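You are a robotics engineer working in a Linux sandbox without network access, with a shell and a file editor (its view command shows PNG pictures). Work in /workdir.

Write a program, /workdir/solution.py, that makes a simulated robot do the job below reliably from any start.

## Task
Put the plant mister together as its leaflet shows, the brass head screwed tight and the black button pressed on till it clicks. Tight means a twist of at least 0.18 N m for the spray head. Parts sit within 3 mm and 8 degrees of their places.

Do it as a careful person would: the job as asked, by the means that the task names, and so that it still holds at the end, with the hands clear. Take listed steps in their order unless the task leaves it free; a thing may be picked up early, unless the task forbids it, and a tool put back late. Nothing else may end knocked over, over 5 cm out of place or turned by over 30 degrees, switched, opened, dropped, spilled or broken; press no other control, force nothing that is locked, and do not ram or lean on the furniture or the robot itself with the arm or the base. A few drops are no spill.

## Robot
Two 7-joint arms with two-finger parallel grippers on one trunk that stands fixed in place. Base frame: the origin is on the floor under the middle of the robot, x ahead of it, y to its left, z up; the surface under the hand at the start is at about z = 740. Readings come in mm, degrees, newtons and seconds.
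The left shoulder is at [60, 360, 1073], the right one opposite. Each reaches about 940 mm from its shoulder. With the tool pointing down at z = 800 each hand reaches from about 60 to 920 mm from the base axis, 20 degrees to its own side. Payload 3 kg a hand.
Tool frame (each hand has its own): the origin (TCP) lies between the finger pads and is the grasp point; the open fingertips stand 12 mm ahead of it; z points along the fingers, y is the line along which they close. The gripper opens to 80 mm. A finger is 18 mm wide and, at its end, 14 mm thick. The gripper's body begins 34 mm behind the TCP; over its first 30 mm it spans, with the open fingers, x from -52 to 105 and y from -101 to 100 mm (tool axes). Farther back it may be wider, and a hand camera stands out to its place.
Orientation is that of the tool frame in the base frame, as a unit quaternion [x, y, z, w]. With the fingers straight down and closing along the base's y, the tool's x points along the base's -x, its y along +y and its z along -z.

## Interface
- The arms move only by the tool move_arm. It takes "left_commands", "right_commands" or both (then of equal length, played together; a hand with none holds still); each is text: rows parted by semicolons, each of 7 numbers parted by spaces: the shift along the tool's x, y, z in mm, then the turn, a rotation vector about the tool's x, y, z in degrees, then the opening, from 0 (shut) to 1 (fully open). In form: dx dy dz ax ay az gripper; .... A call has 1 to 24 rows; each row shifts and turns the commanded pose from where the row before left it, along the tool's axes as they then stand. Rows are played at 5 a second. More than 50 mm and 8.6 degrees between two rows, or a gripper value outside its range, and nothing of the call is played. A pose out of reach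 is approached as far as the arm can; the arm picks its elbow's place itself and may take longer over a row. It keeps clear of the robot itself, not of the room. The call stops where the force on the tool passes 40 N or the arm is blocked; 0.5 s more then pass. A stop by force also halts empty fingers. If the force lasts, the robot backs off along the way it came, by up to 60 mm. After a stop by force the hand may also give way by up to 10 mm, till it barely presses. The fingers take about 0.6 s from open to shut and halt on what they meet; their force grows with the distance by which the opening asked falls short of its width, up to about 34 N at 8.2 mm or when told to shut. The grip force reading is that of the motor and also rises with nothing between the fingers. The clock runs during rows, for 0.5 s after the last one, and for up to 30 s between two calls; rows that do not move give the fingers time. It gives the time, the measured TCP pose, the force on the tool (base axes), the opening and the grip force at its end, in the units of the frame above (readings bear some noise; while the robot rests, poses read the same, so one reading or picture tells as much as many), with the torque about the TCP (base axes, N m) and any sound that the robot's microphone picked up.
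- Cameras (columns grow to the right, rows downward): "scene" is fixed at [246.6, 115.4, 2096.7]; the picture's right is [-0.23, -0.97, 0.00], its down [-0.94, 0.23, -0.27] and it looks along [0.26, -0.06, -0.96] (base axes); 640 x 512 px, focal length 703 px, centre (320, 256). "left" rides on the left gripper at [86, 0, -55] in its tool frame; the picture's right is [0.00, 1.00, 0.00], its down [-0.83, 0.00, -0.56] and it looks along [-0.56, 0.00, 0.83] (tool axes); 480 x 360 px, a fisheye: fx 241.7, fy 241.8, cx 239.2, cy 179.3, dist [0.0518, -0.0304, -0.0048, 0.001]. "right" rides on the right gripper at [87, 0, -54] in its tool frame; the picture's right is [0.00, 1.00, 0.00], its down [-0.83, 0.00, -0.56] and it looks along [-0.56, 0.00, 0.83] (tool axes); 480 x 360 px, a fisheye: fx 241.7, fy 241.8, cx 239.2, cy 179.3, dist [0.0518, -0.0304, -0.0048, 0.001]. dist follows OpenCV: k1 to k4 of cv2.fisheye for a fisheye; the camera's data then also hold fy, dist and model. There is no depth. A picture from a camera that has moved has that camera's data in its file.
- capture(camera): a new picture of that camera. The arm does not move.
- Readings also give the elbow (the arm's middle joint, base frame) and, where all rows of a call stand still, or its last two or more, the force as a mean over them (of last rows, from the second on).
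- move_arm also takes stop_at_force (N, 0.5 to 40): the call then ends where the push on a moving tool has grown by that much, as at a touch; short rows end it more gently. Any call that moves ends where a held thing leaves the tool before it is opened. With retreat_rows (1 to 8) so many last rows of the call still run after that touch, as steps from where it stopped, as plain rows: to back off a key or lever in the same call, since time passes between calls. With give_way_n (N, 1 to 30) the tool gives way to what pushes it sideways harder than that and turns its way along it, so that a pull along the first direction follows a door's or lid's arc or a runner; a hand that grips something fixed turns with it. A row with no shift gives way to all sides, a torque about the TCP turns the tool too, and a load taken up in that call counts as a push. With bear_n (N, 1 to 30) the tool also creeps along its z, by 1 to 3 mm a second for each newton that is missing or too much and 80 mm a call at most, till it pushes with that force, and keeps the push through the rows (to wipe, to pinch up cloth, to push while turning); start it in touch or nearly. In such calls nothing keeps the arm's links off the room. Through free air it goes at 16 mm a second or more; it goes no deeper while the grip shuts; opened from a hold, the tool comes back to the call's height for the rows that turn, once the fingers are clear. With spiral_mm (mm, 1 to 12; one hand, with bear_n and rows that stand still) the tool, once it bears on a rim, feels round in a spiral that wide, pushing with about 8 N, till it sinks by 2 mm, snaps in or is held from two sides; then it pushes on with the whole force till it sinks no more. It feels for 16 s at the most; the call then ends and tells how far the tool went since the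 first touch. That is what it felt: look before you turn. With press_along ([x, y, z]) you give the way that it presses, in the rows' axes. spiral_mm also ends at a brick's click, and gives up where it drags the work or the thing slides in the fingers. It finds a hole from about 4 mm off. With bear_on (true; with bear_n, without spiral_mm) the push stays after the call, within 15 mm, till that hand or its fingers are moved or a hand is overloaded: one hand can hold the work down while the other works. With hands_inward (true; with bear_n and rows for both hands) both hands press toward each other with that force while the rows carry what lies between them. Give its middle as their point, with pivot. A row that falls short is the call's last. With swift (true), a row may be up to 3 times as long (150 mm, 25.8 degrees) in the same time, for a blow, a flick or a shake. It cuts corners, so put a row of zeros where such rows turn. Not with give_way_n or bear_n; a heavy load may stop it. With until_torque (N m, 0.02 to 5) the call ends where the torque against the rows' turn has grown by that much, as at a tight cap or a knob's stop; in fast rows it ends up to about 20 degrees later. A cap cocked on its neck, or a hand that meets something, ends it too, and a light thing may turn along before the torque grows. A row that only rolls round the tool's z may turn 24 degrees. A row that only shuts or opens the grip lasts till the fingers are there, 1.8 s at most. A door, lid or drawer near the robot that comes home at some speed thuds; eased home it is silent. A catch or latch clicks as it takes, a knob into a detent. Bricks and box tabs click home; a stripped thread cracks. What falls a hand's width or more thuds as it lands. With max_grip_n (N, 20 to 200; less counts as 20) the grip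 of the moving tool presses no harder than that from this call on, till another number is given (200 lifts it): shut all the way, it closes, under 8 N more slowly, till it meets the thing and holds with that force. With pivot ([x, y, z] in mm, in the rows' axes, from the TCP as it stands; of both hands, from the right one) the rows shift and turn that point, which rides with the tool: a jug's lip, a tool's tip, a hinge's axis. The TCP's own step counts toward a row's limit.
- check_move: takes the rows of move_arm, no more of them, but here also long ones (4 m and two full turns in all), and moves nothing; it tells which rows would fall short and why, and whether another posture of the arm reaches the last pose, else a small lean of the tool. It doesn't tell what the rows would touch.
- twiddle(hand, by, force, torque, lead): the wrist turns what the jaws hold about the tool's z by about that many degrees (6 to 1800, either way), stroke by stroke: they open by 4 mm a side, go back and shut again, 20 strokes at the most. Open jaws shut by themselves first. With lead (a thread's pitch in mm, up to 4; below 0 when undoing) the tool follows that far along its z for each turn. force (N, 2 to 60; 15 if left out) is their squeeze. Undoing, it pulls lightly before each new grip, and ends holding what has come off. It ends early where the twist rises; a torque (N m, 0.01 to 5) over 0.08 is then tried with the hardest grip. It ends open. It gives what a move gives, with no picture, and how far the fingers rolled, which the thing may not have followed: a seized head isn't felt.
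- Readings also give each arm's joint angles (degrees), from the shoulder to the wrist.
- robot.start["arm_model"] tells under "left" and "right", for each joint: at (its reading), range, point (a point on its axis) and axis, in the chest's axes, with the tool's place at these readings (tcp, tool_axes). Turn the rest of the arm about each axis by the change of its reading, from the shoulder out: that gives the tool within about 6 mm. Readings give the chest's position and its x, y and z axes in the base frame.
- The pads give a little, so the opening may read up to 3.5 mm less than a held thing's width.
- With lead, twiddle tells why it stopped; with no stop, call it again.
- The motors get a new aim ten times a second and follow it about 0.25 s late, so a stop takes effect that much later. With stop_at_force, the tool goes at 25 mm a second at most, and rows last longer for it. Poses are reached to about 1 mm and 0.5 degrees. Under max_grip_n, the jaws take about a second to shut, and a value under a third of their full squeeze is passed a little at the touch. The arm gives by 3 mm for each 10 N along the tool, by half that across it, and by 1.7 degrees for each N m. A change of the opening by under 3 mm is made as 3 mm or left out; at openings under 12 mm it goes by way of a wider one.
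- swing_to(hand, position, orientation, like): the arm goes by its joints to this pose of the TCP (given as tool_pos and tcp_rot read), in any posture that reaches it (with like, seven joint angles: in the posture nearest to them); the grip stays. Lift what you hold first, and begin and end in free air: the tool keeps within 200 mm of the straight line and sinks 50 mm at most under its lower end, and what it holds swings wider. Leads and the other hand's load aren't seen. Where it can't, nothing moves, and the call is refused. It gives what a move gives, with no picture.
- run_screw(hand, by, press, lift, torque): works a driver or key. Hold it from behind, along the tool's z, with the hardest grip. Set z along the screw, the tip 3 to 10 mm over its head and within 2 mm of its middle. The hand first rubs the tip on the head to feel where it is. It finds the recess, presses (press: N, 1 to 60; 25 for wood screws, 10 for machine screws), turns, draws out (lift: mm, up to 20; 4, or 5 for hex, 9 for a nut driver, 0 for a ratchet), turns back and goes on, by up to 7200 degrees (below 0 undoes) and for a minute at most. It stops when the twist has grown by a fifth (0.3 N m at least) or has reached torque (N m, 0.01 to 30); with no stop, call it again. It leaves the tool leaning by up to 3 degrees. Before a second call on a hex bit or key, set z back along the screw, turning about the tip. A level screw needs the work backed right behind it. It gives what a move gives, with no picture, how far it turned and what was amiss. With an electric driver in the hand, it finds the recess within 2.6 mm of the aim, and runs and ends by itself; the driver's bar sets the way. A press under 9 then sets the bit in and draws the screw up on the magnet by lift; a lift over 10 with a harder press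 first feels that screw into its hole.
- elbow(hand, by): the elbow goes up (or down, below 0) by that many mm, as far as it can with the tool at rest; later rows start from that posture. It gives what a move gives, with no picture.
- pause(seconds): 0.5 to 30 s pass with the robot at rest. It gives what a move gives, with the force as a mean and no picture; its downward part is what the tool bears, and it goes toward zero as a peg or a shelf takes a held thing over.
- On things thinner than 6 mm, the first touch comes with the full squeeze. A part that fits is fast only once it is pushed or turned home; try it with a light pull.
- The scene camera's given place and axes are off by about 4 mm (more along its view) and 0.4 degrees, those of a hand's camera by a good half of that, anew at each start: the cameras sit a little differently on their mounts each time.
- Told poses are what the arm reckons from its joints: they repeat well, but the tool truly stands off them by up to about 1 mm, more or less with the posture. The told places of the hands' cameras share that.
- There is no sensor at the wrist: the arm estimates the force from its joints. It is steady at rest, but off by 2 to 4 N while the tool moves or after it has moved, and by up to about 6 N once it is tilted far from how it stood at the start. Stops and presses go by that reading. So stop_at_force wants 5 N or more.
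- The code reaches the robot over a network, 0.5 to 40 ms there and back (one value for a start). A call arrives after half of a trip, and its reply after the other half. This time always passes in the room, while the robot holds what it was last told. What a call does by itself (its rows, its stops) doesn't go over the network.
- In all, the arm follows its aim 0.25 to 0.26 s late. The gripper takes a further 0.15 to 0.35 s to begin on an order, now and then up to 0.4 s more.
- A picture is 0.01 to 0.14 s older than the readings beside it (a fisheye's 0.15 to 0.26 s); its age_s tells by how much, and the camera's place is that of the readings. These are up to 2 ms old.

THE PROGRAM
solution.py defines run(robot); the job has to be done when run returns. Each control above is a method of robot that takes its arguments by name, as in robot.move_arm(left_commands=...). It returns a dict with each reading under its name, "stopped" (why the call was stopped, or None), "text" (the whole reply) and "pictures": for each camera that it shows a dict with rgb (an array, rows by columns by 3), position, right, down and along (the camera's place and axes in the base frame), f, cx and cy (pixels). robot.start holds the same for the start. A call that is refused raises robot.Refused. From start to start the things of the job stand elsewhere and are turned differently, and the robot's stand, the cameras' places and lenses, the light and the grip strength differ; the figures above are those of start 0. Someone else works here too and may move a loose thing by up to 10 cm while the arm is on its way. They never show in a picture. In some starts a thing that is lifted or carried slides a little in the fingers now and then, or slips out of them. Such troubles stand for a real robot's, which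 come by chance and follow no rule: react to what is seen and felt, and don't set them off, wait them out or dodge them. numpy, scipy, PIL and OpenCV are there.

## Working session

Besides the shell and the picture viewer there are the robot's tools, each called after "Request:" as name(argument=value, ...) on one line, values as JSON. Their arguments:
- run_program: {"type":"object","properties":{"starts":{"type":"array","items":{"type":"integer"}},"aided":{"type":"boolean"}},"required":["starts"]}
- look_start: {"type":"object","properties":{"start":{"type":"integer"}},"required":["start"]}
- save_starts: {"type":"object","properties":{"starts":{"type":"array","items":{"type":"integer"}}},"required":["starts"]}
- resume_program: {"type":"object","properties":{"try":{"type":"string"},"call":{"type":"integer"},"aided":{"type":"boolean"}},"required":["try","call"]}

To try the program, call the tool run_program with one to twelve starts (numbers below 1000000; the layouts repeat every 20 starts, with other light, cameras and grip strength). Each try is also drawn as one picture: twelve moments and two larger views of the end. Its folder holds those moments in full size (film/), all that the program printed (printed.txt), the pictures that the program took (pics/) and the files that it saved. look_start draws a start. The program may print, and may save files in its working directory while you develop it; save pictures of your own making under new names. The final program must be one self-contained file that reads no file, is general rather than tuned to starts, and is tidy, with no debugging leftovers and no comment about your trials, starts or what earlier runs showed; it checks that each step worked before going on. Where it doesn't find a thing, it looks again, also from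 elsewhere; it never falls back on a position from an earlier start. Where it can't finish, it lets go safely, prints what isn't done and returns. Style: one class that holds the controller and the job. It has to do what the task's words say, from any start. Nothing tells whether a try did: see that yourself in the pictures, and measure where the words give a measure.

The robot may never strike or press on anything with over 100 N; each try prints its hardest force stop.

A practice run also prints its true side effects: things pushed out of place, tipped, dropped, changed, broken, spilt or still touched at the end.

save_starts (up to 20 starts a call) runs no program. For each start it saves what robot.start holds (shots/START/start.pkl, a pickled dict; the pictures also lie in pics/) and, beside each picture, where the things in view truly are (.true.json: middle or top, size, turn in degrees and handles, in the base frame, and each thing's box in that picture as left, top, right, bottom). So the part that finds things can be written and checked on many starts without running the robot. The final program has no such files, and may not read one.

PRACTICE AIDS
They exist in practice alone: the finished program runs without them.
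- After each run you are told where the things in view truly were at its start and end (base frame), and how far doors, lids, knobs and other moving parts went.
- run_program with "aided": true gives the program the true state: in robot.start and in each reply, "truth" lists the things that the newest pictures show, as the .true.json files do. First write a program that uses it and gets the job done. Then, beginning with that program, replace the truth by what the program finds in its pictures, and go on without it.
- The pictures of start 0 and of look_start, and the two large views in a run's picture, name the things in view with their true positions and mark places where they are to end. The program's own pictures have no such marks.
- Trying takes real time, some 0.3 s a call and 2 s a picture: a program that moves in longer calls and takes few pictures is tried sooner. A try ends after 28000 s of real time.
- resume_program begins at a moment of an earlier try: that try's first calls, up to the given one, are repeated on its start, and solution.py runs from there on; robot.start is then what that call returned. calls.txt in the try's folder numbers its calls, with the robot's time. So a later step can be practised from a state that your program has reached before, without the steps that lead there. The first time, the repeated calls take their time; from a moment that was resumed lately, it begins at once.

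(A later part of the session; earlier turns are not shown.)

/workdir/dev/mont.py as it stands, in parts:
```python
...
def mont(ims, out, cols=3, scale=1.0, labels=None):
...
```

Request:
resume_program(try="runs/012_start0", call=261, aided=true)

```text
start 0: the program ran to its end; ended at 372 s after 39 calls; force stops 0; side effects: none; picture: runs/013_start0/film.png
truly, at the start (base frame, mm): mister bottle middle [594.0, -36.0, 797.0], turned 178.0 degrees; pump barrel middle [649.0, 225.0, 807.0], turned -63.0 degrees; pump spring middle [669.0, 180.0, 788.0], turned -63.0 degrees; pump plunger middle [692.0, 136.0, 793.0], turned -63.0 degrees; spray head middle [522.0, -145.0, 756.0], turned 89.0 degrees; thumb button middle [753.0, 20.0, 748.0], turned -58.0 degrees; corner post middle [487.0, -310.0, 819.0], turned 0.0 degrees; corner post middle [487.0, -360.0, 819.0], turned -90.0 degrees; corner post middle [487.0, -410.0, 819.0], turned -90.0 degrees; clear pane middle [637.0, -319.0, 803.0], turned 0.0 degrees; clear pane middle [637.0, -363.0, 803.0], turned 0.0 degrees; corner post middle [487.0, -460.0, 819.0], turned 180.0 degrees; post holder middle [487.0, -385.0, 753.0], turned -90.0 degrees; clear pane middle [637.0, -407.0, 803.0], turned 0.0 degrees; clear pane middle [637.0, -451.0, 803.0], turned 0.0 degrees; pane holder middle [637.0, -385.0, 753.0], turned -90.0 degrees
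truly, at the end (base frame, mm): mister bottle middle [621.0, -63.0, 797.0], turned -135.0 degrees; pump plunger middle [621.0, -63.0, 881.0], turned -62.0 degrees; spray head middle [628.0, -71.0, 861.0], turned 130.0 degrees; thumb button middle [621.0, -62.0, 911.0], turned -54.0 degrees; pump parts holder middle [669.0, 180.0, 761.0], turned -63.0 degrees; clear pane middle [637.0, -319.0, 803.0], turned 0.0 degrees; corner post middle [487.0, -310.0, 819.0], turned 0.0 degrees; clear pane middle [637.0, -363.0, 803.0], turned 0.0 degrees; mister leaflet middle [897.0, 98.0, 873.0], turned -92.0 degrees; corner post middle [487.0, -360.0, 819.0], turned -90.0 degrees; clear pane middle [637.0, -407.0, 803.0], turned 0.0 degrees; pane holder middle [637.0, -385.0, 753.0], turned -90.0 degrees; corner post middle [487.0, -410.0, 819.0], turned -90.0 degrees; clear pane middle [637.0, -451.0, 803.0], turned 0.0 degrees; post holder middle [487.0, -385.0, 753.0], turned -90.0 degrees; corner post middle [487.0, -460.0, 819.0], turned 180.0 degrees
sition', 'chest axes', 'stops so far', 'truth', 'pictures']
    >> ["right joints allow a turn about the tool's z of: [120.0, -270.0]", 'stops so far: 1, the hardest at 40 N']
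    thumb button [599.0, -32.0, 911.0] yaw -58.0 tilt 2 [903.0, 919.0] {}
    mister bottle [597.0, -33.0, 798.0] yaw -137.0 tilt 0 [740.0, 855.0] {}
30 [599.8, -32.3, 910.7] [-1.1, -2.9, 29.2] ['stopped', 'text', 'time', 'chest position', 'chest axes', 'stops so far', 'truth', 'pictures']
    >> ["right joints allow a turn about the tool's z of: [120.0, -270.0]", 'stops so far: 1, the hardest at 40 N']
    thumb button [600.0, -32.0, 911.0] yaw -58.0 tilt 3 [902.0, 919.0] {}
    mister bottle [597.0, -33.0, 797.0] yaw -137.0 tilt 0 [740.0, 855.0] {}
jaw right 0.6 w 47.8 gf 0.0 F [0.2, -0.4, -1.0] stop None
    thumb button [597.0, -33.0, 911.0] yaw -58.0 tilt 0 [904.0, 919.0] {}
    pump plunger [597.0, -33.0, 881.0] yaw -66.0 tilt 0 [850.0, 912.0] {}
    mister bottle [597.0, -33.0, 797.0] yaw -137.0 tilt 0 [740.0, 855.0] {}
go right [596. -34. 980.] err [ -1.9   0.  -11.6] rot 0.73 F [0.0, 0.3, -1.6] M [-0.06, 0.05, 0.11] w 47.8 gf 0.0 stop None t 363.4
go right [596. -34. 922.] err [ 0.1 -0.3  0.6] rot 0.11 F [0.0, -0.4, 0.8] M [-0.11, 0.01, 0.07] w 47.8 gf 0.1 stop None t 364.5
jaw right 0 w 23.8 gf 34.2 F [-0.2, -0.2, 0.4] stop None
go right [596. -34. 926.] err [ 0.5  0.2 -0.1] rot 0.16 F [0.7, -0.6, -0.2] M [-0.04, 0.07, -0.06] w 23.8 gf 33.9 stop None t 366.9
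    thumb button [597.0, -34.0, 915.0] yaw -58.0 tilt 1 [907.0, 923.0] {}
    pump plunger [597.0, -33.0, 885.0] yaw -66.0 tilt 1 [853.0, 916.0] {}
    spray head [604.0, -42.0, 861.0] yaw 128.0 tilt 0 [845.0, 877.0] {}
    mister bottle [597.0, -33.0, 797.0] yaw -137.0 tilt 0 [740.0, 855.0] {}
go right [656. -84. 926.] err [ 0.3 -0.2 -0.3] rot 0.32 F [-0.8, 1.1, 0.4] M [-0.09, 0.23, 0.07] w 23.8 gf 33.6 stop None t 369.0
go right [656. -84. 922.] err [0.1 0.1 1.5] rot 0.00 F [0.0, 0.8, 2.1] M [0.08, 0.19, 0.1] w 23.8 gf 33.9 stop None t 369.8
jaw right 0.6 w 47.6 gf 0.0 F [-0.2, 0.8, -1.0] stop None
go right [656. -84. 990.] err [-0.7  0.1 -0.1] rot 0.11 F [-0.2, 0.6, -1.3] M [-0.11, -0.01, 0.12] w 47.6 gf 0.2 stop None t 372.1
    thumb button [620.0, -62.0, 911.0] yaw -54.0 tilt 0 [904.0, 919.0] {}
    pump plunger [620.0, -63.0, 881.0] yaw -62.0 tilt 0 [850.0, 912.0] {}
    spray head [628.0, -71.0, 861.0] yaw 130.0 tilt 0 [845.0, 877.0] {}
    mister bottle [621.0, -63.0, 797.0] yaw -135.0 tilt 0 [740.0, 855.0] {}
```

```bash
cd /workdir; cut -c1-250 $(ls -d runs/* | tail -1)/printed.txt | grep -v "joints allow.*40 N'\]$" | sed -n 7,36p
```

```text
go right [753.  20. 790.] err [0.1 1.1 1.8] rot 0.26 F [-0.7, 0.0, -0.8] M [-0.1, 0.11, 0.09] w 48.1 gf 0.1 stop None t 336.6
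go right [753.  20. 754.] err [-0.8 -0.8 -1.1] rot 0.26 F [1.4, -0.6, -0.5] M [0.1, 0.23, 0.32] w 48.1 gf 0.1 stop None t 338.7
jaw right 0 w 23.8 gf 33.8 F [1.1, -0.5, -0.6] stop None
go right [753.  20. 960.] err [0.4 0.7 0. ] rot 0.20 F [1.1, -0.8, -0.7] M [-0.02, 0.25, 0.08] w 23.8 gf 34.3 stop None t 342.3
    thumb button [754.0, 21.0, 955.0] yaw -58.0 tilt 0 [948.0, 963.0] {}
go right [596. -34. 960.] err [-0.7  1.1 -0.1] rot 0.26 F [0.8, 1.4, -0.3] M [-0.11, 0.36, 0.13] w 23.8 gf 33.5 stop None t 343.9
go right [597. -34. 930.] err [ 0.1 -0.6 -0.5] rot 0.49 F [-0.3, 0.0, -1.5] M [-0.1, 0.12, 0.11] w 23.8 gf 33.7 stop None t 344.8
    thumb button [598.0, -34.0, 925.0] yaw -58.0 tilt 1 [917.0, 932.0] {}
    pump plunger [596.0, -34.0, 881.0] yaw -66.0 tilt 0 [850.0, 912.0] {}
go right [597. -34. 910.] err [0.5 0.2 7. ] rot 0.16 F [-0.1, 0.1, -0.4] M [0.14, 0.17, 0.09] w 23.8 gf 33.9 stop stopped in row 1 (right hand): the force on the tool changed by as much as was asked; the commanded pose now lies on the row's line, as 
    >> ["right joints allow a turn about the tool's z of: [120.0, -270.0]", 'heard: snap', 'stops so far: 1, the hardest at 40 N', "stopped in row 1 (right hand): the force on the tool changed by as much as was asked; the commanded pose now lies on t
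    thumb button [598.0, -34.0, 912.0] yaw -58.0 tilt 0 [904.0, 919.0] {}
    pump plunger [598.0, -34.0, 881.0] yaw -66.0 tilt 0 [850.0, 912.0] {}
    mister bottle [597.0, -33.0, 798.0] yaw -137.0 tilt 0 [740.0, 855.0] {}
5 [597.6, -33.5, 916.5] [-1.8, -0.5, 5.0] ['stopped', 'text', 'time', 'chest position', 'chest axes', 'stops so far', 'truth', 'pictures']
    thumb button [598.0, -33.0, 911.0] yaw -58.0 tilt 0 [904.0, 919.0] {}
    mister bottle [597.0, -33.0, 798.0] yaw -137.0 tilt 0 [740.0, 855.0] {}
10 [597.9, -33.1, 916.5] [-1.9, -0.8, 10.1] ['stopped', 'text', 'time', 'chest position', 'chest axes', 'stops so far', 'truth', 'pictures']
    thumb button [599.0, -33.0, 911.0] yaw -58.0 tilt 0 [904.0, 919.0] {}
    mister bottle [597.0, -33.0, 798.0] yaw -137.0 tilt 0 [740.0, 855.0] {}
15 [598.0, -33.0, 916.4] [-2.0, -2.1, 15.7] ['stopped', 'text', 'time', 'chest position', 'chest axes', 'stops so far', 'truth', 'pictures']
    thumb button [599.0, -33.0, 911.0] yaw -58.0 tilt 1 [903.0, 919.0] {}
    mister bottle [597.0, -33.0, 798.0] yaw -137.0 tilt 0 [740.0, 855.0] {}
20 [598.8, -32.5, 916.3] [-2.3, -2.9, 19.6] ['stopped', 'text', 'time', 'chest position', 'chest axes', 'stops so far', 'truth', 'pictures']
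    thumb button [599.0, -32.0, 911.0] yaw -58.0 tilt 1 [903.0, 919.0] {}
    mister bottle [597.0, -33.0, 798.0] yaw -137.0 tilt 0 [740.0, 855.0] {}
25 [599.0, -32.3, 915.9] [-3.1, -2.3, 25.7] ['stopped', 'text', 'time', 'chest position', 'chest axes', 'stops so far', 'truth', 'pictures']
    thumb button [599.0, -32.0, 911.0] yaw -58.0 tilt 2 [903.0, 919.0] {}
    mister bottle [597.0, -33.0, 798.0] yaw -137.0 tilt 0 [740.0, 855.0] {}
30 [599.8, -32.3, 910.7] [-1.1, -2.9, 29.2] ['stopped', 'text', 'time', 'chest position', 'chest axes', 'stops so far', 'truth', 'pictures']
```

```bash
cd /workdir
python3 - <<'EOF'
import json,numpy as np
for s in range(20):
    T=[]
    for c in ['scene','left','right']:
        T+=json.load(open(f'shots/{s}/pics/000_{c}.true.json'))['things']
    G={t['name']:t for t in T}
    fern=[t for t in T if t['name'] in('corner post','clear pane')]
    yp=max([t['centre'][1] for t in fern if t['name']=='corner post'],default=None)
    out=[]
    for n in ['spray head','thumb button','mister bottle']:
        c=np.array(G[n]['centre'][:2])
        d=1e9
        for p in [(487,yp)]+[(x,yp-9) for x in range(582,693,10)]:
            d=min(d,np.linalg.norm(c-p))
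        out.append(round(d))
    names=['spray head','thumb button','mister bottle']
    P=[np.array(G[n]['centre'][:2]) for n in names]
    h=np.array(G['pump spring']['centre'][:2]); a=np.radians(G['pump spring']['yaw']); R=np.array([[np.cos(a),np.sin(a)],[-np.sin(a),np.cos(a)]])
    dh=[round(float(np.linalg.norm(np.maximum(np.abs(R@(p-h))-[75,30],0)))) for p in P]
    print(s,'post y',yp,'fern dist',out,'holder dist',dh,'h-b',round(np.linalg.norm(P[0]-P[1])),'h-B',round(np.linalg.norm(P[0]-P[2])),'b-B',round(np.linalg.norm(P[1]-P[2])))
EOF
```

```text
0 post y -310.0 fern dist [169, 344, 283] holder dist [289, 106, 159] h-b 284 h-B 131 b-B 169
1 post y -360.0 fern dist [323, 193, 518] holder dist [192, 350, 127] h-b 169 h-B 231 b-B 399
2 post y -510.0 fern dist [220, 448, 314] holder dist [169, 60, 57] h-b 231 h-B 121 b-B 152
3 post y -360.0 fern dist [314, 235, 492] holder dist [70, 143, 141] h-b 89 h-B 277 b-B 312
4 post y -460.0 fern dist [311, 396, 610] holder dist [80, 130, 81] h-b 239 h-B 299 b-B 315
5 post y -360.0 fern dist [373, 331, 543] holder dist [131, 67, 138] h-b 89 h-B 170 b-B 236
6 post y -460.0 fern dist [339, 211, 442] holder dist [142, 251, 78] h-b 146 h-B 111 b-B 257
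7 post y -460.0 fern dist [145, 339, 368] holder dist [304, 166, 82] h-b 206 h-B 227 b-B 117
8 post y -360.0 fern dist [257, 366, 431] holder dist [294, 181, 85] h-b 114 h-B 218 b-B 112
9 post y -460.0 fern dist [171, 476, 264] holder dist [277, 99, 235] h-b 306 h-B 111 b-B 216
10 post y -310.0 fern dist [160, 316, 411] holder dist [327, 197, 67] h-b 156 h-B 264 b-B 133
11 post y -410.0 fern dist [296, 381, 396] holder dist [204, 140, 107] h-b 99 h-B 135 b-B 137
12 post y -410.0 fern dist [322, 245, 434] holder dist [180, 238, 164] h-b 78 h-B 122 b-B 198
13 post y -460.0 fern dist [233, 347, 377] holder dist [281, 156, 168] h-b 125 h-B 240 b-B 168
14 post y -410.0 fern dist [201, 363, 368] holder dist [281, 126, 198] h-b 166 h-B 182 b-B 94
15 post y -510.0 fern dist [397, 254, 500] holder dist [138, 287, 89] h-b 152 h-B 115 b-B 246
16 post y -460.0 fern dist [301, 275, 390] holder dist [170, 192, 74] h-b 109 h-B 120 b-B 118
17 post y -410.0 fern dist [264, 412, 440] holder dist [257, 130, 77] h-b 155 h-B 180 b-B 79
18 post y -410.0 fern dist [466, 124, 660] holder dist [45, 392, 70] h-b 348 h-B 202 b-B 536
19 post y -460.0 fern dist [546, 286, 134] holder dist [85, 94, 247] h-b 269 h-B 412 b-B 153
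```

```bash
cd /workdir; ls; ls dev runs
```

```text
dev
pics
runs
shots
solution.py
start0
dev:
base.py
cam.py
mont.py

runs:
002_start4
003_start0
004_start0
005_start0
006_start0
007_start0
008_start0
009_start0
010_start0
011_start0
012_start0
013_start0
```

```bash
cd /workdir; cat dev/base.py; cat dev/cam.py; cat dev/mont.py; cat solution.py | tail -80
```

```text
import time, pickle
import numpy as np
import cv2
from scipy.spatial.transform import Rotation as Rot

def down(yaw=0.0):
    return Rot.from_euler('z', yaw, degrees=True).as_matrix() @ np.diag([-1.0, 1.0, -1.0])

class B:
    def __init__(s, robot):
        s.r = robot; s.last = dict(robot.start); s.grip = {h: min(1.0, robot.start[h+'_width']/80) for h in ('left','right')}
        s.truth = {}; s.note(robot.start); s.shots=[]
    def note(s, rep):
        s.last.update(rep)
        for t in rep.get('truth', []) or []:
            s.truth[t['name']] = t
        return rep
    def pose(s, h):
        return np.array(s.last[h+'_tool_pos'], float), Rot.from_quat(s.last[h+'_tcp_rot']).as_matrix()
    def rows(s, h, p1, R1, g, step=40, turn=8):
        p0, R0 = s.pose(h)
        rv = Rot.from_matrix(R0.T @ R1).as_rotvec()
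        n = max(1, int(np.ceil(max(np.linalg.norm(p1-p0)/step, np.degrees(np.linalg.norm(rv))/turn))))
        out = []
        for i in range(n):
            R = R0 @ Rot.from_rotvec(rv*i/n).as_matrix()
            out.append([*(R.T @ (p1-p0)/n), *np.degrees(rv/n), g])
        return out
    def play(s, h, rows, **kw):
        txt = '; '.join(' '.join(f'{v:.3f}' for v in r) for r in rows)
        return s.note(s.r.move_arm(**{h+'_commands': txt}, **kw))
    def go(s, h, p, R=None, g=None, step=40, **kw):
        p = np.array(p, float)
        if R is None: R = s.pose(h)[1]
        if g is not None: s.grip[h] = g
        while True:
            rows = s.rows(h, p, R, s.grip[h], step)
            rep = s.play(h, rows[:24], **kw)
            if len(rows) <= 24 or rep['stopped']: break
        q, Q = s.pose(h)
        print(f"go {h} {np.round(p,1)} err {np.round(q-p,1)} rot {np.degrees(Rot.from_matrix(R.T@Q).magnitude()):.2f} F {rep[h+'_force']} M {rep[h+'_moment']} w {rep[h+'_width']} gf {rep[h+'_gripper_force']} stop {rep['stopped']} t {rep['time']}")
        return rep
    def jaw(s, h, g, **kw):
        s.grip[h] = g
        rep = s.play(h, [[0,0,0,0,0,0,g]], **kw)
        print(f"jaw {h} {g} w {rep[h+'_width']} gf {rep[h+'_gripper_force']} F {rep[h+'_force']} stop {rep['stopped']}")
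        return rep
    def cap(s, c, tag=''):
        rep = s.note(s.r.capture(camera=c))
        pic = dict(rep['pictures'][c])
        s.shots.append(dict(tag=tag, cam=c, pic=pic, truth=rep.get('truth'), **{k: v for k, v in s.last.items() if k.startswith(('left_','right_'))}))
        return pic
    def dump(s):
        pickle.dump(s.shots, open('shots.pkl', 'wb'))
    def T(s, n):
        return np.array(s.truth[n]['centre'], float)
    def show(s, *names):
        for n in names:
            t = s.truth.get(n)
            if t: print('   ', n, t['centre'], 'yaw', t['yaw'], 'tilt', t['tilt'], t['foot_top_z'], {k:v for k,v in t.items() if k not in ('name','centre','yaw','tilt','foot_top_z','size','box')})
    def extra(s):
        print('    >>', [l for l in s.last['text'].split('\n') if not l.startswith(('left_','right_','chest','time'))])

def tilt(yaw, a):
    return down(yaw) @ Rot.from_euler('y', a, degrees=True).as_matrix()
import numpy as np, cv2
class Cam:
    def __init__(s, pic):
        s.rgb=pic['rgb']; s.p=np.array(pic['position'],float)
        R=np.array([pic['right'],pic['down'],pic['along']],float)
        u,_,v=np.linalg.svd(R); s.R=u@v
        s.f=np.array([pic['f'],pic.get('fy',pic['f'])]); s.c=np.array([pic['cx'],pic['cy']])
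        s.k=np.array(pic['dist']) if pic.get('model')=='fisheye' else None
    def proj(s,P):
        q=(np.asarray(P,float)-s.p)@s.R.T
        if s.k is None: return q[...,:2]/q[...,2:]*s.f+s.c
        r=np.hypot(q[...,0],q[...,1])+1e-9; t=np.arctan2(r,q[...,2]); t2=t*t
        td=t*(1+t2*(s.k[0]+t2*(s.k[1]+t2*(s.k[2]+t2*s.k[3]))))
        return q[...,:2]*(td/r)[...,None]*s.f+s.c
    def ray(s,uv):
        m=(np.asarray(uv,float)-s.c)/s.f
        if s.k is None:
            d=np.concatenate([m,np.ones(m.shape[:-1]+(1,))],-1)
        else:
            td=np.linalg.norm(m,axis=-1)+1e-9; t=td.copy()
            for _ in range(8):
                t2=t*t; t=td/(1+t2*(s.k[0]+t2*(s.k[1]+t2*(s.k[2]+t2*s.k[3]))))
            d=np.concatenate([m*(np.sin(t)/td)[...,None],np.cos(t)[...,None]],-1)
        d=d@s.R
        return d/np.linalg.norm(d,axis=-1,keepdims=True)
    def plane(s,o,a,b,na,nb,res):
        A,Bb=np.meshgrid(np.arange(na[0],na[1],res),np.arange(nb[0],nb[1],res))
        uv=s.proj(o+A[...,None]*a+Bb[...,None]*b).astype(np.float32)
        return cv2.remap(s.rgb,uv[...,0],uv[...,1],cv2.INTER_CUBIC)
def grid(im,na,nb,res,step=5,sgn=1):
    im=np.ascontiguousarray(im)
    for v in range(int(np.ceil(na[0]/step))*step,int(na[1]),step):
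        x=int(round((v-na[0])/res)); im[:, x]=im[:, x]*0.75+np.array([255,0,255])*0.25
        if v%(2*step)==0: cv2.putText(im,str(v),(x+1,10),0,0.35,(255,0,0),1)
    for v in range(int(np.ceil(nb[0]/step))*step,int(nb[1]),step):
        y=int(round((v-nb[0])/res)); im[y]=im[y]*0.75+np.array([255,0,255])*0.25
        if v%(2*step)==0: cv2.putText(im,str(sgn*v),(0,y-1),0,0.35,(255,0,0),1)
    return im
def side(c,xy,z0,z1,w=25,res=0.125):
    step=5 if res<0.3 else 10
    o=np.array([xy[0],xy[1],0.0]); d=o-c.p; d[2]=0; d/=np.linalg.norm(d); a=np.cross(d,[0,0,1.0])
    return grid(c.plane(o,a,np.array([0,0,-1.0]),(-w,w),(-z1,-z0),res),(-w,w),(-z1,-z0),res,step=step,sgn=-1)
def top(c,p,w=20,res=0.1):
    return grid(c.plane(np.array(p,float),np.array([1.0,0,0]),np.array([0,-1.0,0]),(-w,w),(-w,w),res),(-w,w),(-w,w),res,sgn=-1)
import sys, pickle, numpy as np, cv2
def mont(ims, out, cols=3, scale=1.0, labels=None):
    ims=[cv2.resize(i,None,fx=scale,fy=scale,interpolation=cv2.INTER_CUBIC) if scale!=1 else i.copy() for i in ims]
    h=max(i.shape[0] for i in ims); w=max(i.shape[1] for i in ims)
    rows=(len(ims)+cols-1)//cols
    M=np.zeros((rows*h,cols*w,3),np.uint8)
    for k,i in enumerate(ims):
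        i=np.ascontiguousarray(i)
        if labels: cv2.putText(i,str(labels[k]),(3,14),cv2.FONT_HERSHEY_SIMPLEX,0.5,(255,0,255),1,cv2.LINE_AA)
        M[k//cols*h:k//cols*h+i.shape[0],k%cols*w:k%cols*w+i.shape[1]]=i
    cv2.imwrite(out,M[:,:,::-1])
if __name__=='__main__':
    S=pickle.load(open(sys.argv[1]+'/shots.pkl','rb'))
    a=int(sys.argv[2]) if len(sys.argv)>2 else 0; b=int(sys.argv[3]) if len(sys.argv)>3 else len(S)
    mont([s['pic']['rgb'] for s in S[a:b]],'/tmp/a.png',labels=[f"{a+i} {s['tag']}" for i,s in enumerate(S[a:b])])
    def pose(s, h):
        return np.array(s.last[h+'_tool_pos'], float), Rot.from_quat(s.last[h+'_tcp_rot']).as_matrix()
    def rows(s, h, p1, R1, g, step=40, turn=8):
        p0, R0 = s.pose(h)
        rv = Rot.from_matrix(R0.T @ R1).as_rotvec()
        n = max(1, int(np.ceil(max(np.linalg.norm(p1-p0)/step, np.degrees(np.linalg.norm(rv))/turn))))
        out = []
        for i in range(n):
            R = R0 @ Rot.from_rotvec(rv*i/n).as_matrix()
            out.append([*(R.T @ (p1-p0)/n), *np.degrees(rv/n), g])
        return out
    def play(s, h, rows, **kw):
        txt = '; '.join(' '.join(f'{v:.3f}' for v in r) for r in rows)
        return s.note(s.r.move_arm(**{h+'_commands': txt}, **kw))
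    def go(s, h, p, R=None, g=None, step=40, **kw):
        p = np.array(p, float)
        if R is None: R = s.pose(h)[1]
        if g is not None: s.grip[h] = g
        while True:
            rows = s.rows(h, p, R, s.grip[h], step)
            rep = s.play(h, rows[:24], **kw)
            if len(rows) <= 24 or rep['stopped']: break
        q, Q = s.pose(h)
        print(f"go {h} {np.round(p,1)} err {np.round(q-p,1)} rot {np.degrees(Rot.from_matrix(R.T@Q).magnitude()):.2f} F {rep[h+'_force']} M {rep[h+'_moment']} w {rep[h+'_width']} gf {rep[h+'_gripper_force']} stop {rep['stopped']} t {rep['time']}")
        return rep
    def jaw(s, h, g, **kw):
        s.grip[h] = g
        rep = s.play(h, [[0,0,0,0,0,0,g]], **kw)
        print(f"jaw {h} {g} w {rep[h+'_width']} gf {rep[h+'_gripper_force']} F {rep[h+'_force']} stop {rep['stopped']}")
        return rep
    def cap(s, c, tag=''):
        rep = s.note(s.r.capture(camera=c))
        pic = dict(rep['pictures'][c])
        s.shots.append(dict(tag=tag, cam=c, pic=pic, truth=rep.get('truth'), **{k: v for k, v in s.last.items() if k.startswith(('left_','right_'))}))
        return pic
    def dump(s):
        pickle.dump(s.shots, open('shots.pkl', 'wb'))
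    def T(s, n):
        return np.array(s.truth[n]['centre'], float)
    def show(s, *names):
        for n in names:
            t = s.truth.get(n)
            if t: print('   ', n, t['centre'], 'yaw', t['yaw'], 'tilt', t['tilt'], t['foot_top_z'], {k:v for k,v in t.items() if k not in ('name','centre','yaw','tilt','foot_top_z','size','box')})
    def extra(s):
        print('    >>', [l for l in s.last['text'].split('\n') if not l.startswith(('left_','right_','chest','time'))])

def tilt(yaw, a):
    return down(yaw) @ Rot.from_euler('y', a, degrees=True).as_matrix()

def run(robot):
    b = B(robot); b.grip['right']=0.6; b.grip['left']=0
    def roll(a,g,**kw):
        n=int(np.ceil(abs(a)/12)); return b.play('right',[[0,0,0,0,0,a/n,g]]*n,**kw)
    b.cap('scene')
    b.go('right',[596,-35,980])
    b.jaw('left',1)
    p,R=b.pose('left'); u=R[:,2].copy(); u[2]=0; u/=np.linalg.norm(u)
    b.go('left',p-u*70); b.go('left',p-u*120+[0,0,150]); b.go('left',[500,230,1000],tilt(-70,-45))
    roll(110,0.6)
    c=b.T('thumb button')
    b.go('right',[c[0],c[1],980],down(0))
    b.go('right',[c[0],c[1],790],down(0)); b.cap('right','button')
    b.go('right',[c[0],c[1],754],down(0),stop_at_force=8)
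    b.jaw('right',0,max_grip_n=200)
    b.go('right',[c[0],c[1],960],down(0)); b.cap('right','button up'); b.show('thumb button')
    c=b.T('pump plunger')
    b.go('right',[c[0],c[1],960],down(0))
    b.go('right',[c[0]+1.0,c[1],930],down(0)); b.cap('right','over'); b.cap('left','obs'); b.show('thumb button','pump plunger')
    b.go('right',[c[0]+1.0,c[1],910],down(0),stop_at_force=6); b.extra(); b.show('thumb button','pump plunger','mister bottle')
    for f in (5,10,15,20,25,30):
        rep=b.play('right',[[0,0,0,0,0,0,0]]*8,bear_n=f); print(f,rep['right_tool_pos'],rep['right_force'],[k for k in rep if not k.startswith(('left','right'))]); b.extra(); b.show('thumb button','mister bottle')
        if 'click' in rep['text']: break
    b.cap('right','down'); b.cap('left','obs')
    b.play('right',[[0,0,-2,0,0,0,0]]*3)
    b.jaw('right',0.6); b.show('thumb button','pump plunger','mister bottle')
    b.go('right',[c[0],c[1],980]); b.cap('right','done'); b.cap('left','obs')
    # slide the bottle by its head
    b.go('right',[c[0],c[1],922]); b.jaw('right',0); b.go('right',[c[0],c[1],926]); b.show('thumb button','pump plunger','spray head','mister bottle')
    b.go('right',[c[0]+60,c[1]-50,926],step=10); b.go('right',[c[0]+60,c[1]-50,922]); b.jaw('right',0.6); b.go('right',[c[0]+60,c[1]-50,990]); b.show('thumb button','pump plunger','spray head','mister bottle')
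    b.dump()
```

View /workdir/start0/pics/000_scene.png

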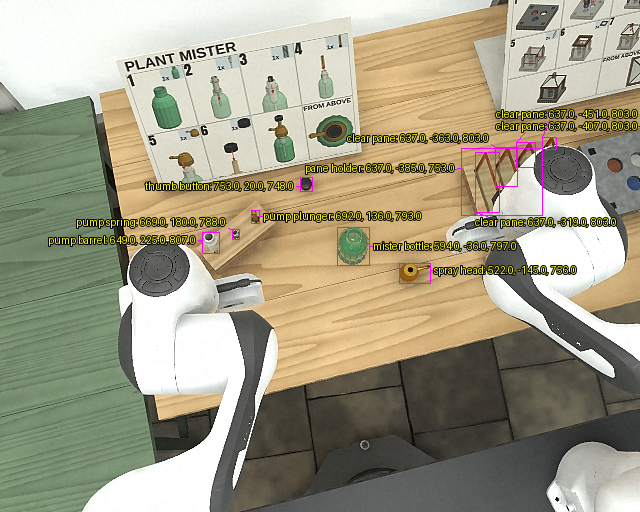

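```bash
cd /workdir; python - <<'E'
import pickle,sys
sys.path.insert(0,'dev')
from mont import mont
ims=[];L=[]
for s in range(6):
    d=pickle.load(open(f'shots/{s}/start.pkl','rb'))
    for c in ('left','right'):
        ims.append(d['pictures'][c]['rgb']);L.append(f'{s} {c}')
mont(ims,'/tmp/a.png',cols=4,labels=L)
print([k for k in d]); print({k:v for k,v in d['pictures']['left'].items() if k!='rgb'})
print(d['arm_model'])
E
cat shots/0/pics/000_scene.true.json | head -c 2500
```

```text
['stopped', 'text', 'time', 'left_tool_pos', 'left_tcp_rot', 'left_force', 'left_moment', 'left_width', 'left_gripper_force', 'left_joint angles', 'left_elbow', 'right_tool_pos', 'right_tcp_rot', 'right_force', 'right_moment', 'right_width', 'right_gripper_force', 'right_joint angles', 'right_elbow', 'chest position', 'chest axes', 'pictures', 'arm_model']
{'position': array([ 445.3,  394.5, 1099.8]), 'right': array([-2.e-04,  1.e+00,  3.e-04]), 'down': array([ 0.8271, -0.    ,  0.562 ]), 'along': array([ 5.620e-01,  4.000e-04, -8.271e-01]), 'f': 241.7, 'cx': 239.2, 'cy': 179.3, 'fy': 241.8, 'dist': array([ 0.0518, -0.0304, -0.0048,  0.001 ]), 'model': 'fisheye', 'age_s': 0.185}
{'left': {'at': [-2.62, -11.19, -1.49, 135.41, -0.38, 55.78, -3.81], 'range': [[-164.0, 164.0], [-99.0, 99.0], [-164.0, 164.0], [6.0, 174.0], [-164.0, 164.0], [-33.0, 179.0], [-209.0, 119.0]], 'point': [[60.0, 360.0, 0.0], [60.0, 360.0, 0.0], [-1.2, 357.2, 310.0], [79.5, 363.0, 326.0], [442.5, 388.2, 178.2], [442.5, 388.2, 178.2], [530.3, 394.2, 71.2]], 'axis': [[0.0, 0.0, -1.0], [-0.0458, 0.999, 0.0], [0.1938, 0.0089, -0.981], [-0.0713, 0.9974, -0.0051], [-0.8249, -0.0561, 0.5625], [-0.0676, 0.9977, 0.0004], [0.0002, -0.0004, 1.0]], 'slides': [False, False, False, False, False, False, False], 'tcp': [530.3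, 394.3, -28.8], 'tool_axes': [[-1.0, -0.0011, 0.0002], [-0.0011, 1.0, 0.0004], [-0.0002, 0.0004, -1.0]]}, 'right': {'at': [22.05, 5.02, 4.82, 114.25, -0.53, 60.73, 27.08], 'range': [[-164.0, 164.0], [-99.0, 99.0], [-164.0, 164.0], [6.0, 174.0], [-164.0, 164.0], [-33.0, 179.0], [-209.0, 119.0]], 'point': [[60.0, -360.0, 0.0], [60.0, -360.0, 0.0], [85.6, -349.6, 314.8], [158.9, -312.5, 307.6], [493.4, -142.2, 192.0], [493.4, -142.2, 192.0], [571.9, -102.2, 85.0]], 'axis': [[0.0, 0.0, 1.0], [-0.3753, 0.9269, 0.0], [0.081, 0.0328, 0.9962], [-0.4515, 0.8922, 0.0073], [0.7769, 0.3972, -0.4885], [-0.4555, 0.8902, -0.0007], [0.0007, -0.0004, -1.0]], 'slides': [False, False, False, False, False, False, False], 'tcp': [571.9, -102.2, -15.0], 'tool_axes': [[-1.0, -0.0003, -0.0007], [-0.0003, 1.0, -0.0004], [0.0007, -0.0004, -1.0]]}}
{"time_s": 0.0, "things": [{"name": "mister bottle", "centre": [594.0, -36.0, 797.0], "size": [58.0, 58.0, 115.0], "yaw": 178.0, "tilt": 0, "foot_top_z": [740.0, 855.0], "box": [337, 227, 369, 265]}, {"name": "pump barrel", "centre": [649.0, 225.0, 807.0], "size": [27.0, 27.0, 122.0], "yaw": -63.0, "tilt": 2, "foot_top_z": [746.0, 868.0], "box": [202, 232, 219, 253]}, {"name": "pump spring", "centre": [669.0, 180.0, 788.0], "size": [12.0, 12.0, 32.0], "yaw": -63.0, "tilt": 0, "foot_top_z": [772.0, 804.0], "box": [232, 229, 239, 239]}, {"name": "pump plunger", "centre": [692.0, 136.0, 793.0], "size": [12.0, 12.0, 62.0], "yaw": -63.0, "tilt": 0, "foot_top_z": [762.0, 824.0], "box": [251, 210, 259, 223]}, {"name": "spray head", "centre": [522.0, -145.0, 756.0], "size": [59.0, 37.0, 32.0], "yaw": 89.0, "tilt": 0, "foot_top_z": [740.0, 772.0], "box": [399, 263, 430, 283]}, {"name": "thumb button", "centre": [753.0, 20.0, 748.0], "size": [25.0, 25.0, 15.0],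 "yaw": -58.0, "tilt": 0, "foot_top_z": [740.0, 755.0], "box": [300, 177, 312, 191]}, {"name": "corner post", "centre": [487.0, -310.0, 819.0], "size": [18.0, 18.0, 140.0], "yaw": 0.0, "tilt": 0, "foot_top_z": [748.0, 889.0]}, {"name": "corner post", "centre": [487.0, -360.0, 819.0], "size": [18.0, 18.0, 140.0], "yaw": -90.0, "tilt": 0, "foot_top_z": [748.0, 889.0]}, {"name": "corner post", "centre": [487.0, -410.0, 819.0], "size": [18.0, 18.0, 140.0], "yaw": -90.0, "tilt": 0, "foot_top_z": [748.0, 889.0]}, {"name": "clear pane", "centre": [637.0, -319.0, 803.0], "size": [110.0, 3.0, 110.0], "yaw": 0.0, "tilt": 0, "foot_top_z": [748.0, 858.0], "box": [475, 152, 499, 212]}, {"name": "clear pane", "centre": [637.0, -363.0, 803.0], "size": [110.0, 3.0, 110.0], "yaw": 0.0, "tilt": 0, "foot_top_z": [748.0, 858.0], "box": [495, 147, 517, 186]}, {"name": "corner post", "centre": [487.0, -460.0, 819.0], "size": [18.0, 18.0, 140.0], "yaw": 180.0, "tilt": 0, "foot_top_z": [748.0, 889.0]}, {"name": "post holder", "centre": [487.0, -385.0, 753.0], "size": [200.0, 56.0, 26.0], "yaw": -90.0, "tilt": 0, "foot_top_z": [740.0, 766.0]}, {"name": "clear pane", "centre": [637.0, -407.0, 803.0], "size": [110.0, 3.0, 110.0], "yaw": 0.0, "tilt": 0, "foot_top_z": [748.0, 858.0], "box": [516, 142, 535, 167]}, {"name": "clear pane", "centre": [637.0, -451.0, 803.0], "size": [110.0, 3.0, 110.0], "yaw": 0.0, "tilt": 0, "foot_top_z": [748.0, 858.0], "box": [542, 137, 556, 149]}, {"name": "pane holder", "centre": [637.0, -385.0, 753.0], "s
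```

View /tmp/a.png

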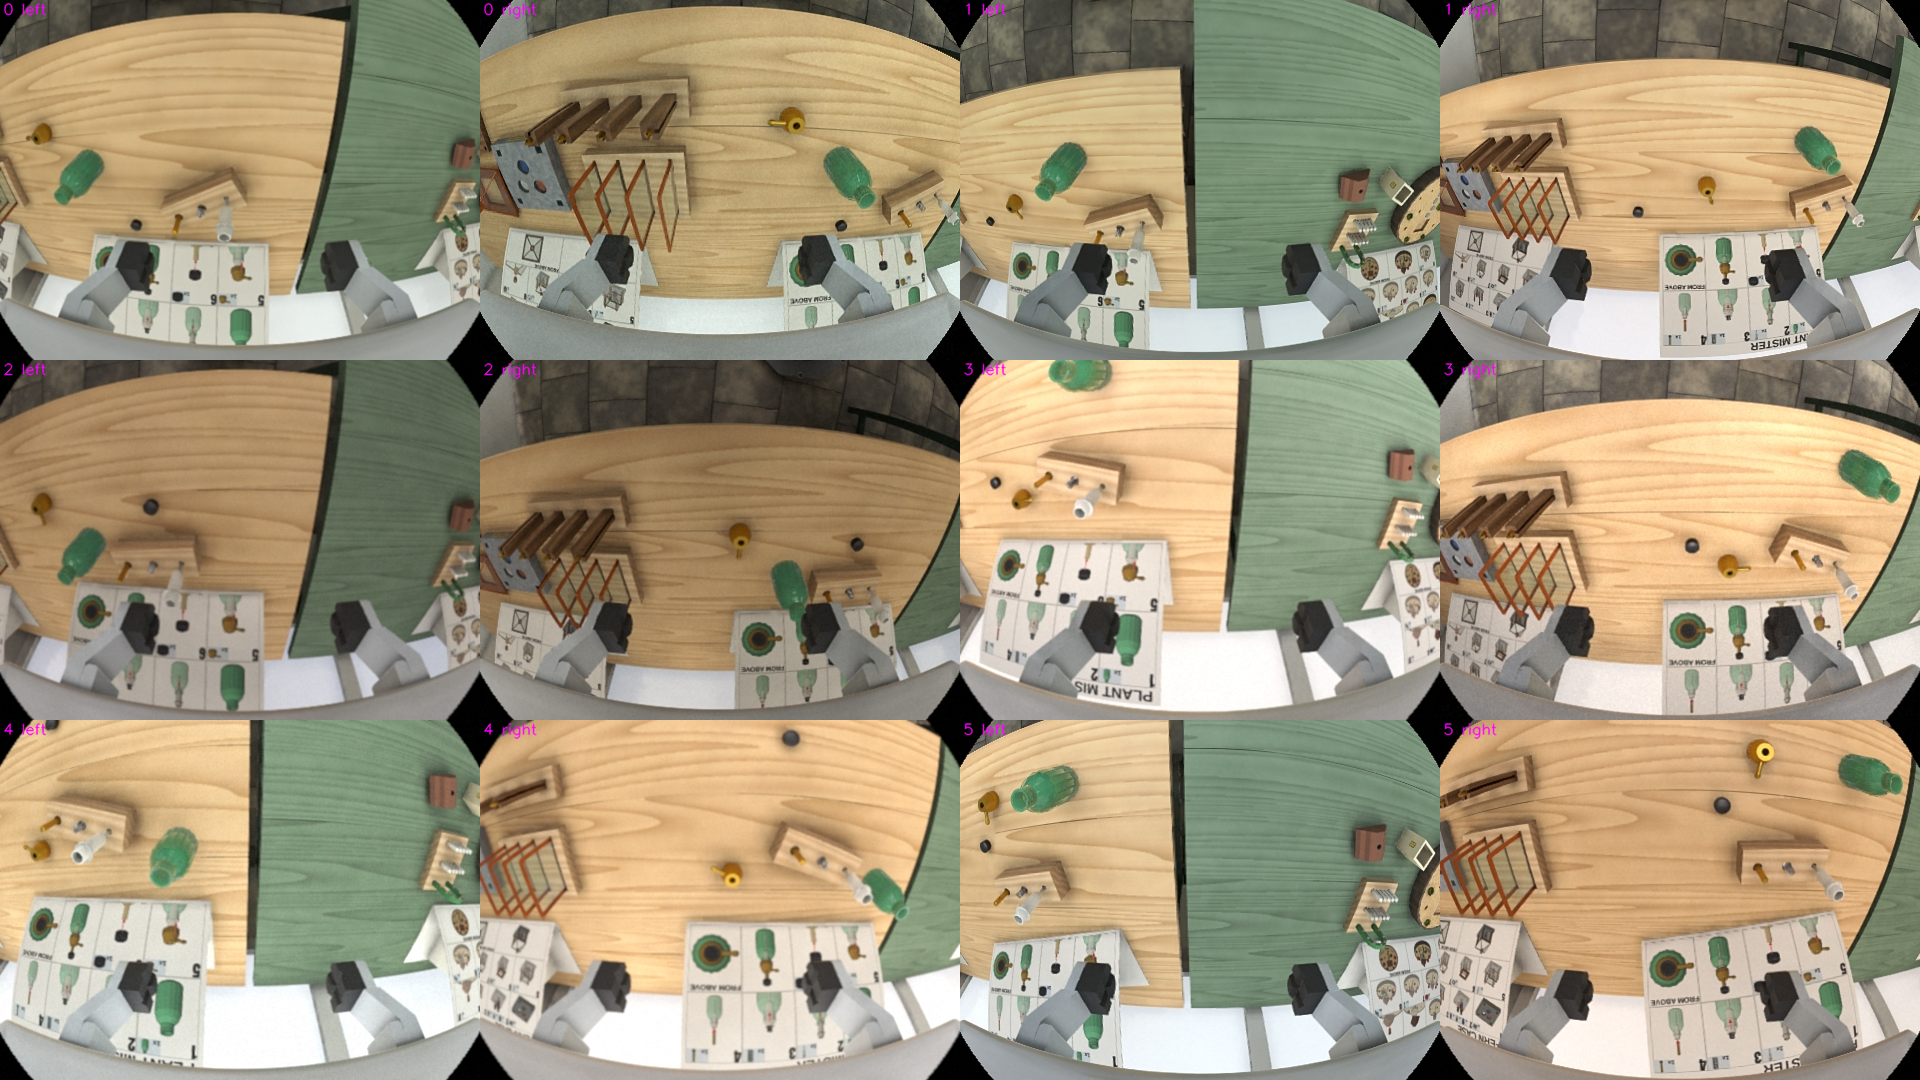

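```bash
cd /workdir; df -h . | tail -1; ls runs/012_start0 runs/012_start0/pics | head -30; python - <<'E'
import pickle,sys,json,glob,numpy as np,cv2
sys.path.insert(0,'dev')
from mont import mont
ims=[];L=[]
for s,c in ((0,'left'),(3,'left'),(5,'right')):
    d=pickle.load(open(f'shots/{s}/start.pkl','rb'))
    im=d['pictures'][c]['rgb']
    g=(255*(im/255.)**0.6).astype(np.uint8)
    ims+= [g[225:345,60:180],g[225:345,300:420]];L+=[f'{s}{c}','']
mont(ims,'/tmp/a.png',cols=3,labels=L,scale=4.5)
for s in range(20):
    T={}
    for f in glob.glob(f'shots/{s}/pics/*.true.json'):
        for t in json.load(open(f))['things']: T[t['name']]=t
    l=T['mister leaflet']; a=np.radians(l['yaw']); n=np.array([-np.sin(a),np.cos(a)]); 
    out=[]
    for k in ('mister bottle','spray head','thumb button','pump barrel','pump plunger'):
        p=np.array(T[k]['centre'][:2]); out.append(f"{k.split()[1][:4]} {p.astype(int)} e{int((np.array(l['centre'][:2])-p)@n-96)}")
    print(s,*out, T['mister bottle']['foot_top_z'][0])
E
```

```text
/dev/vda        252G  1.6G   80G   2% /
runs/012_start0:
calls.txt
film
film.png
pics
printed.txt
shots.pkl
solution.py

runs/012_start0/pics:
246_left.json
246_left.png
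260_left.json
260_left.png
262_left.json
262_left.png
266_right.json
266_right.png
267_scene.json
267_scene.pngTraceback (most recent call last):
  File "<stdin>", line 15, in <module>
KeyError: 'mister leaflet'
```

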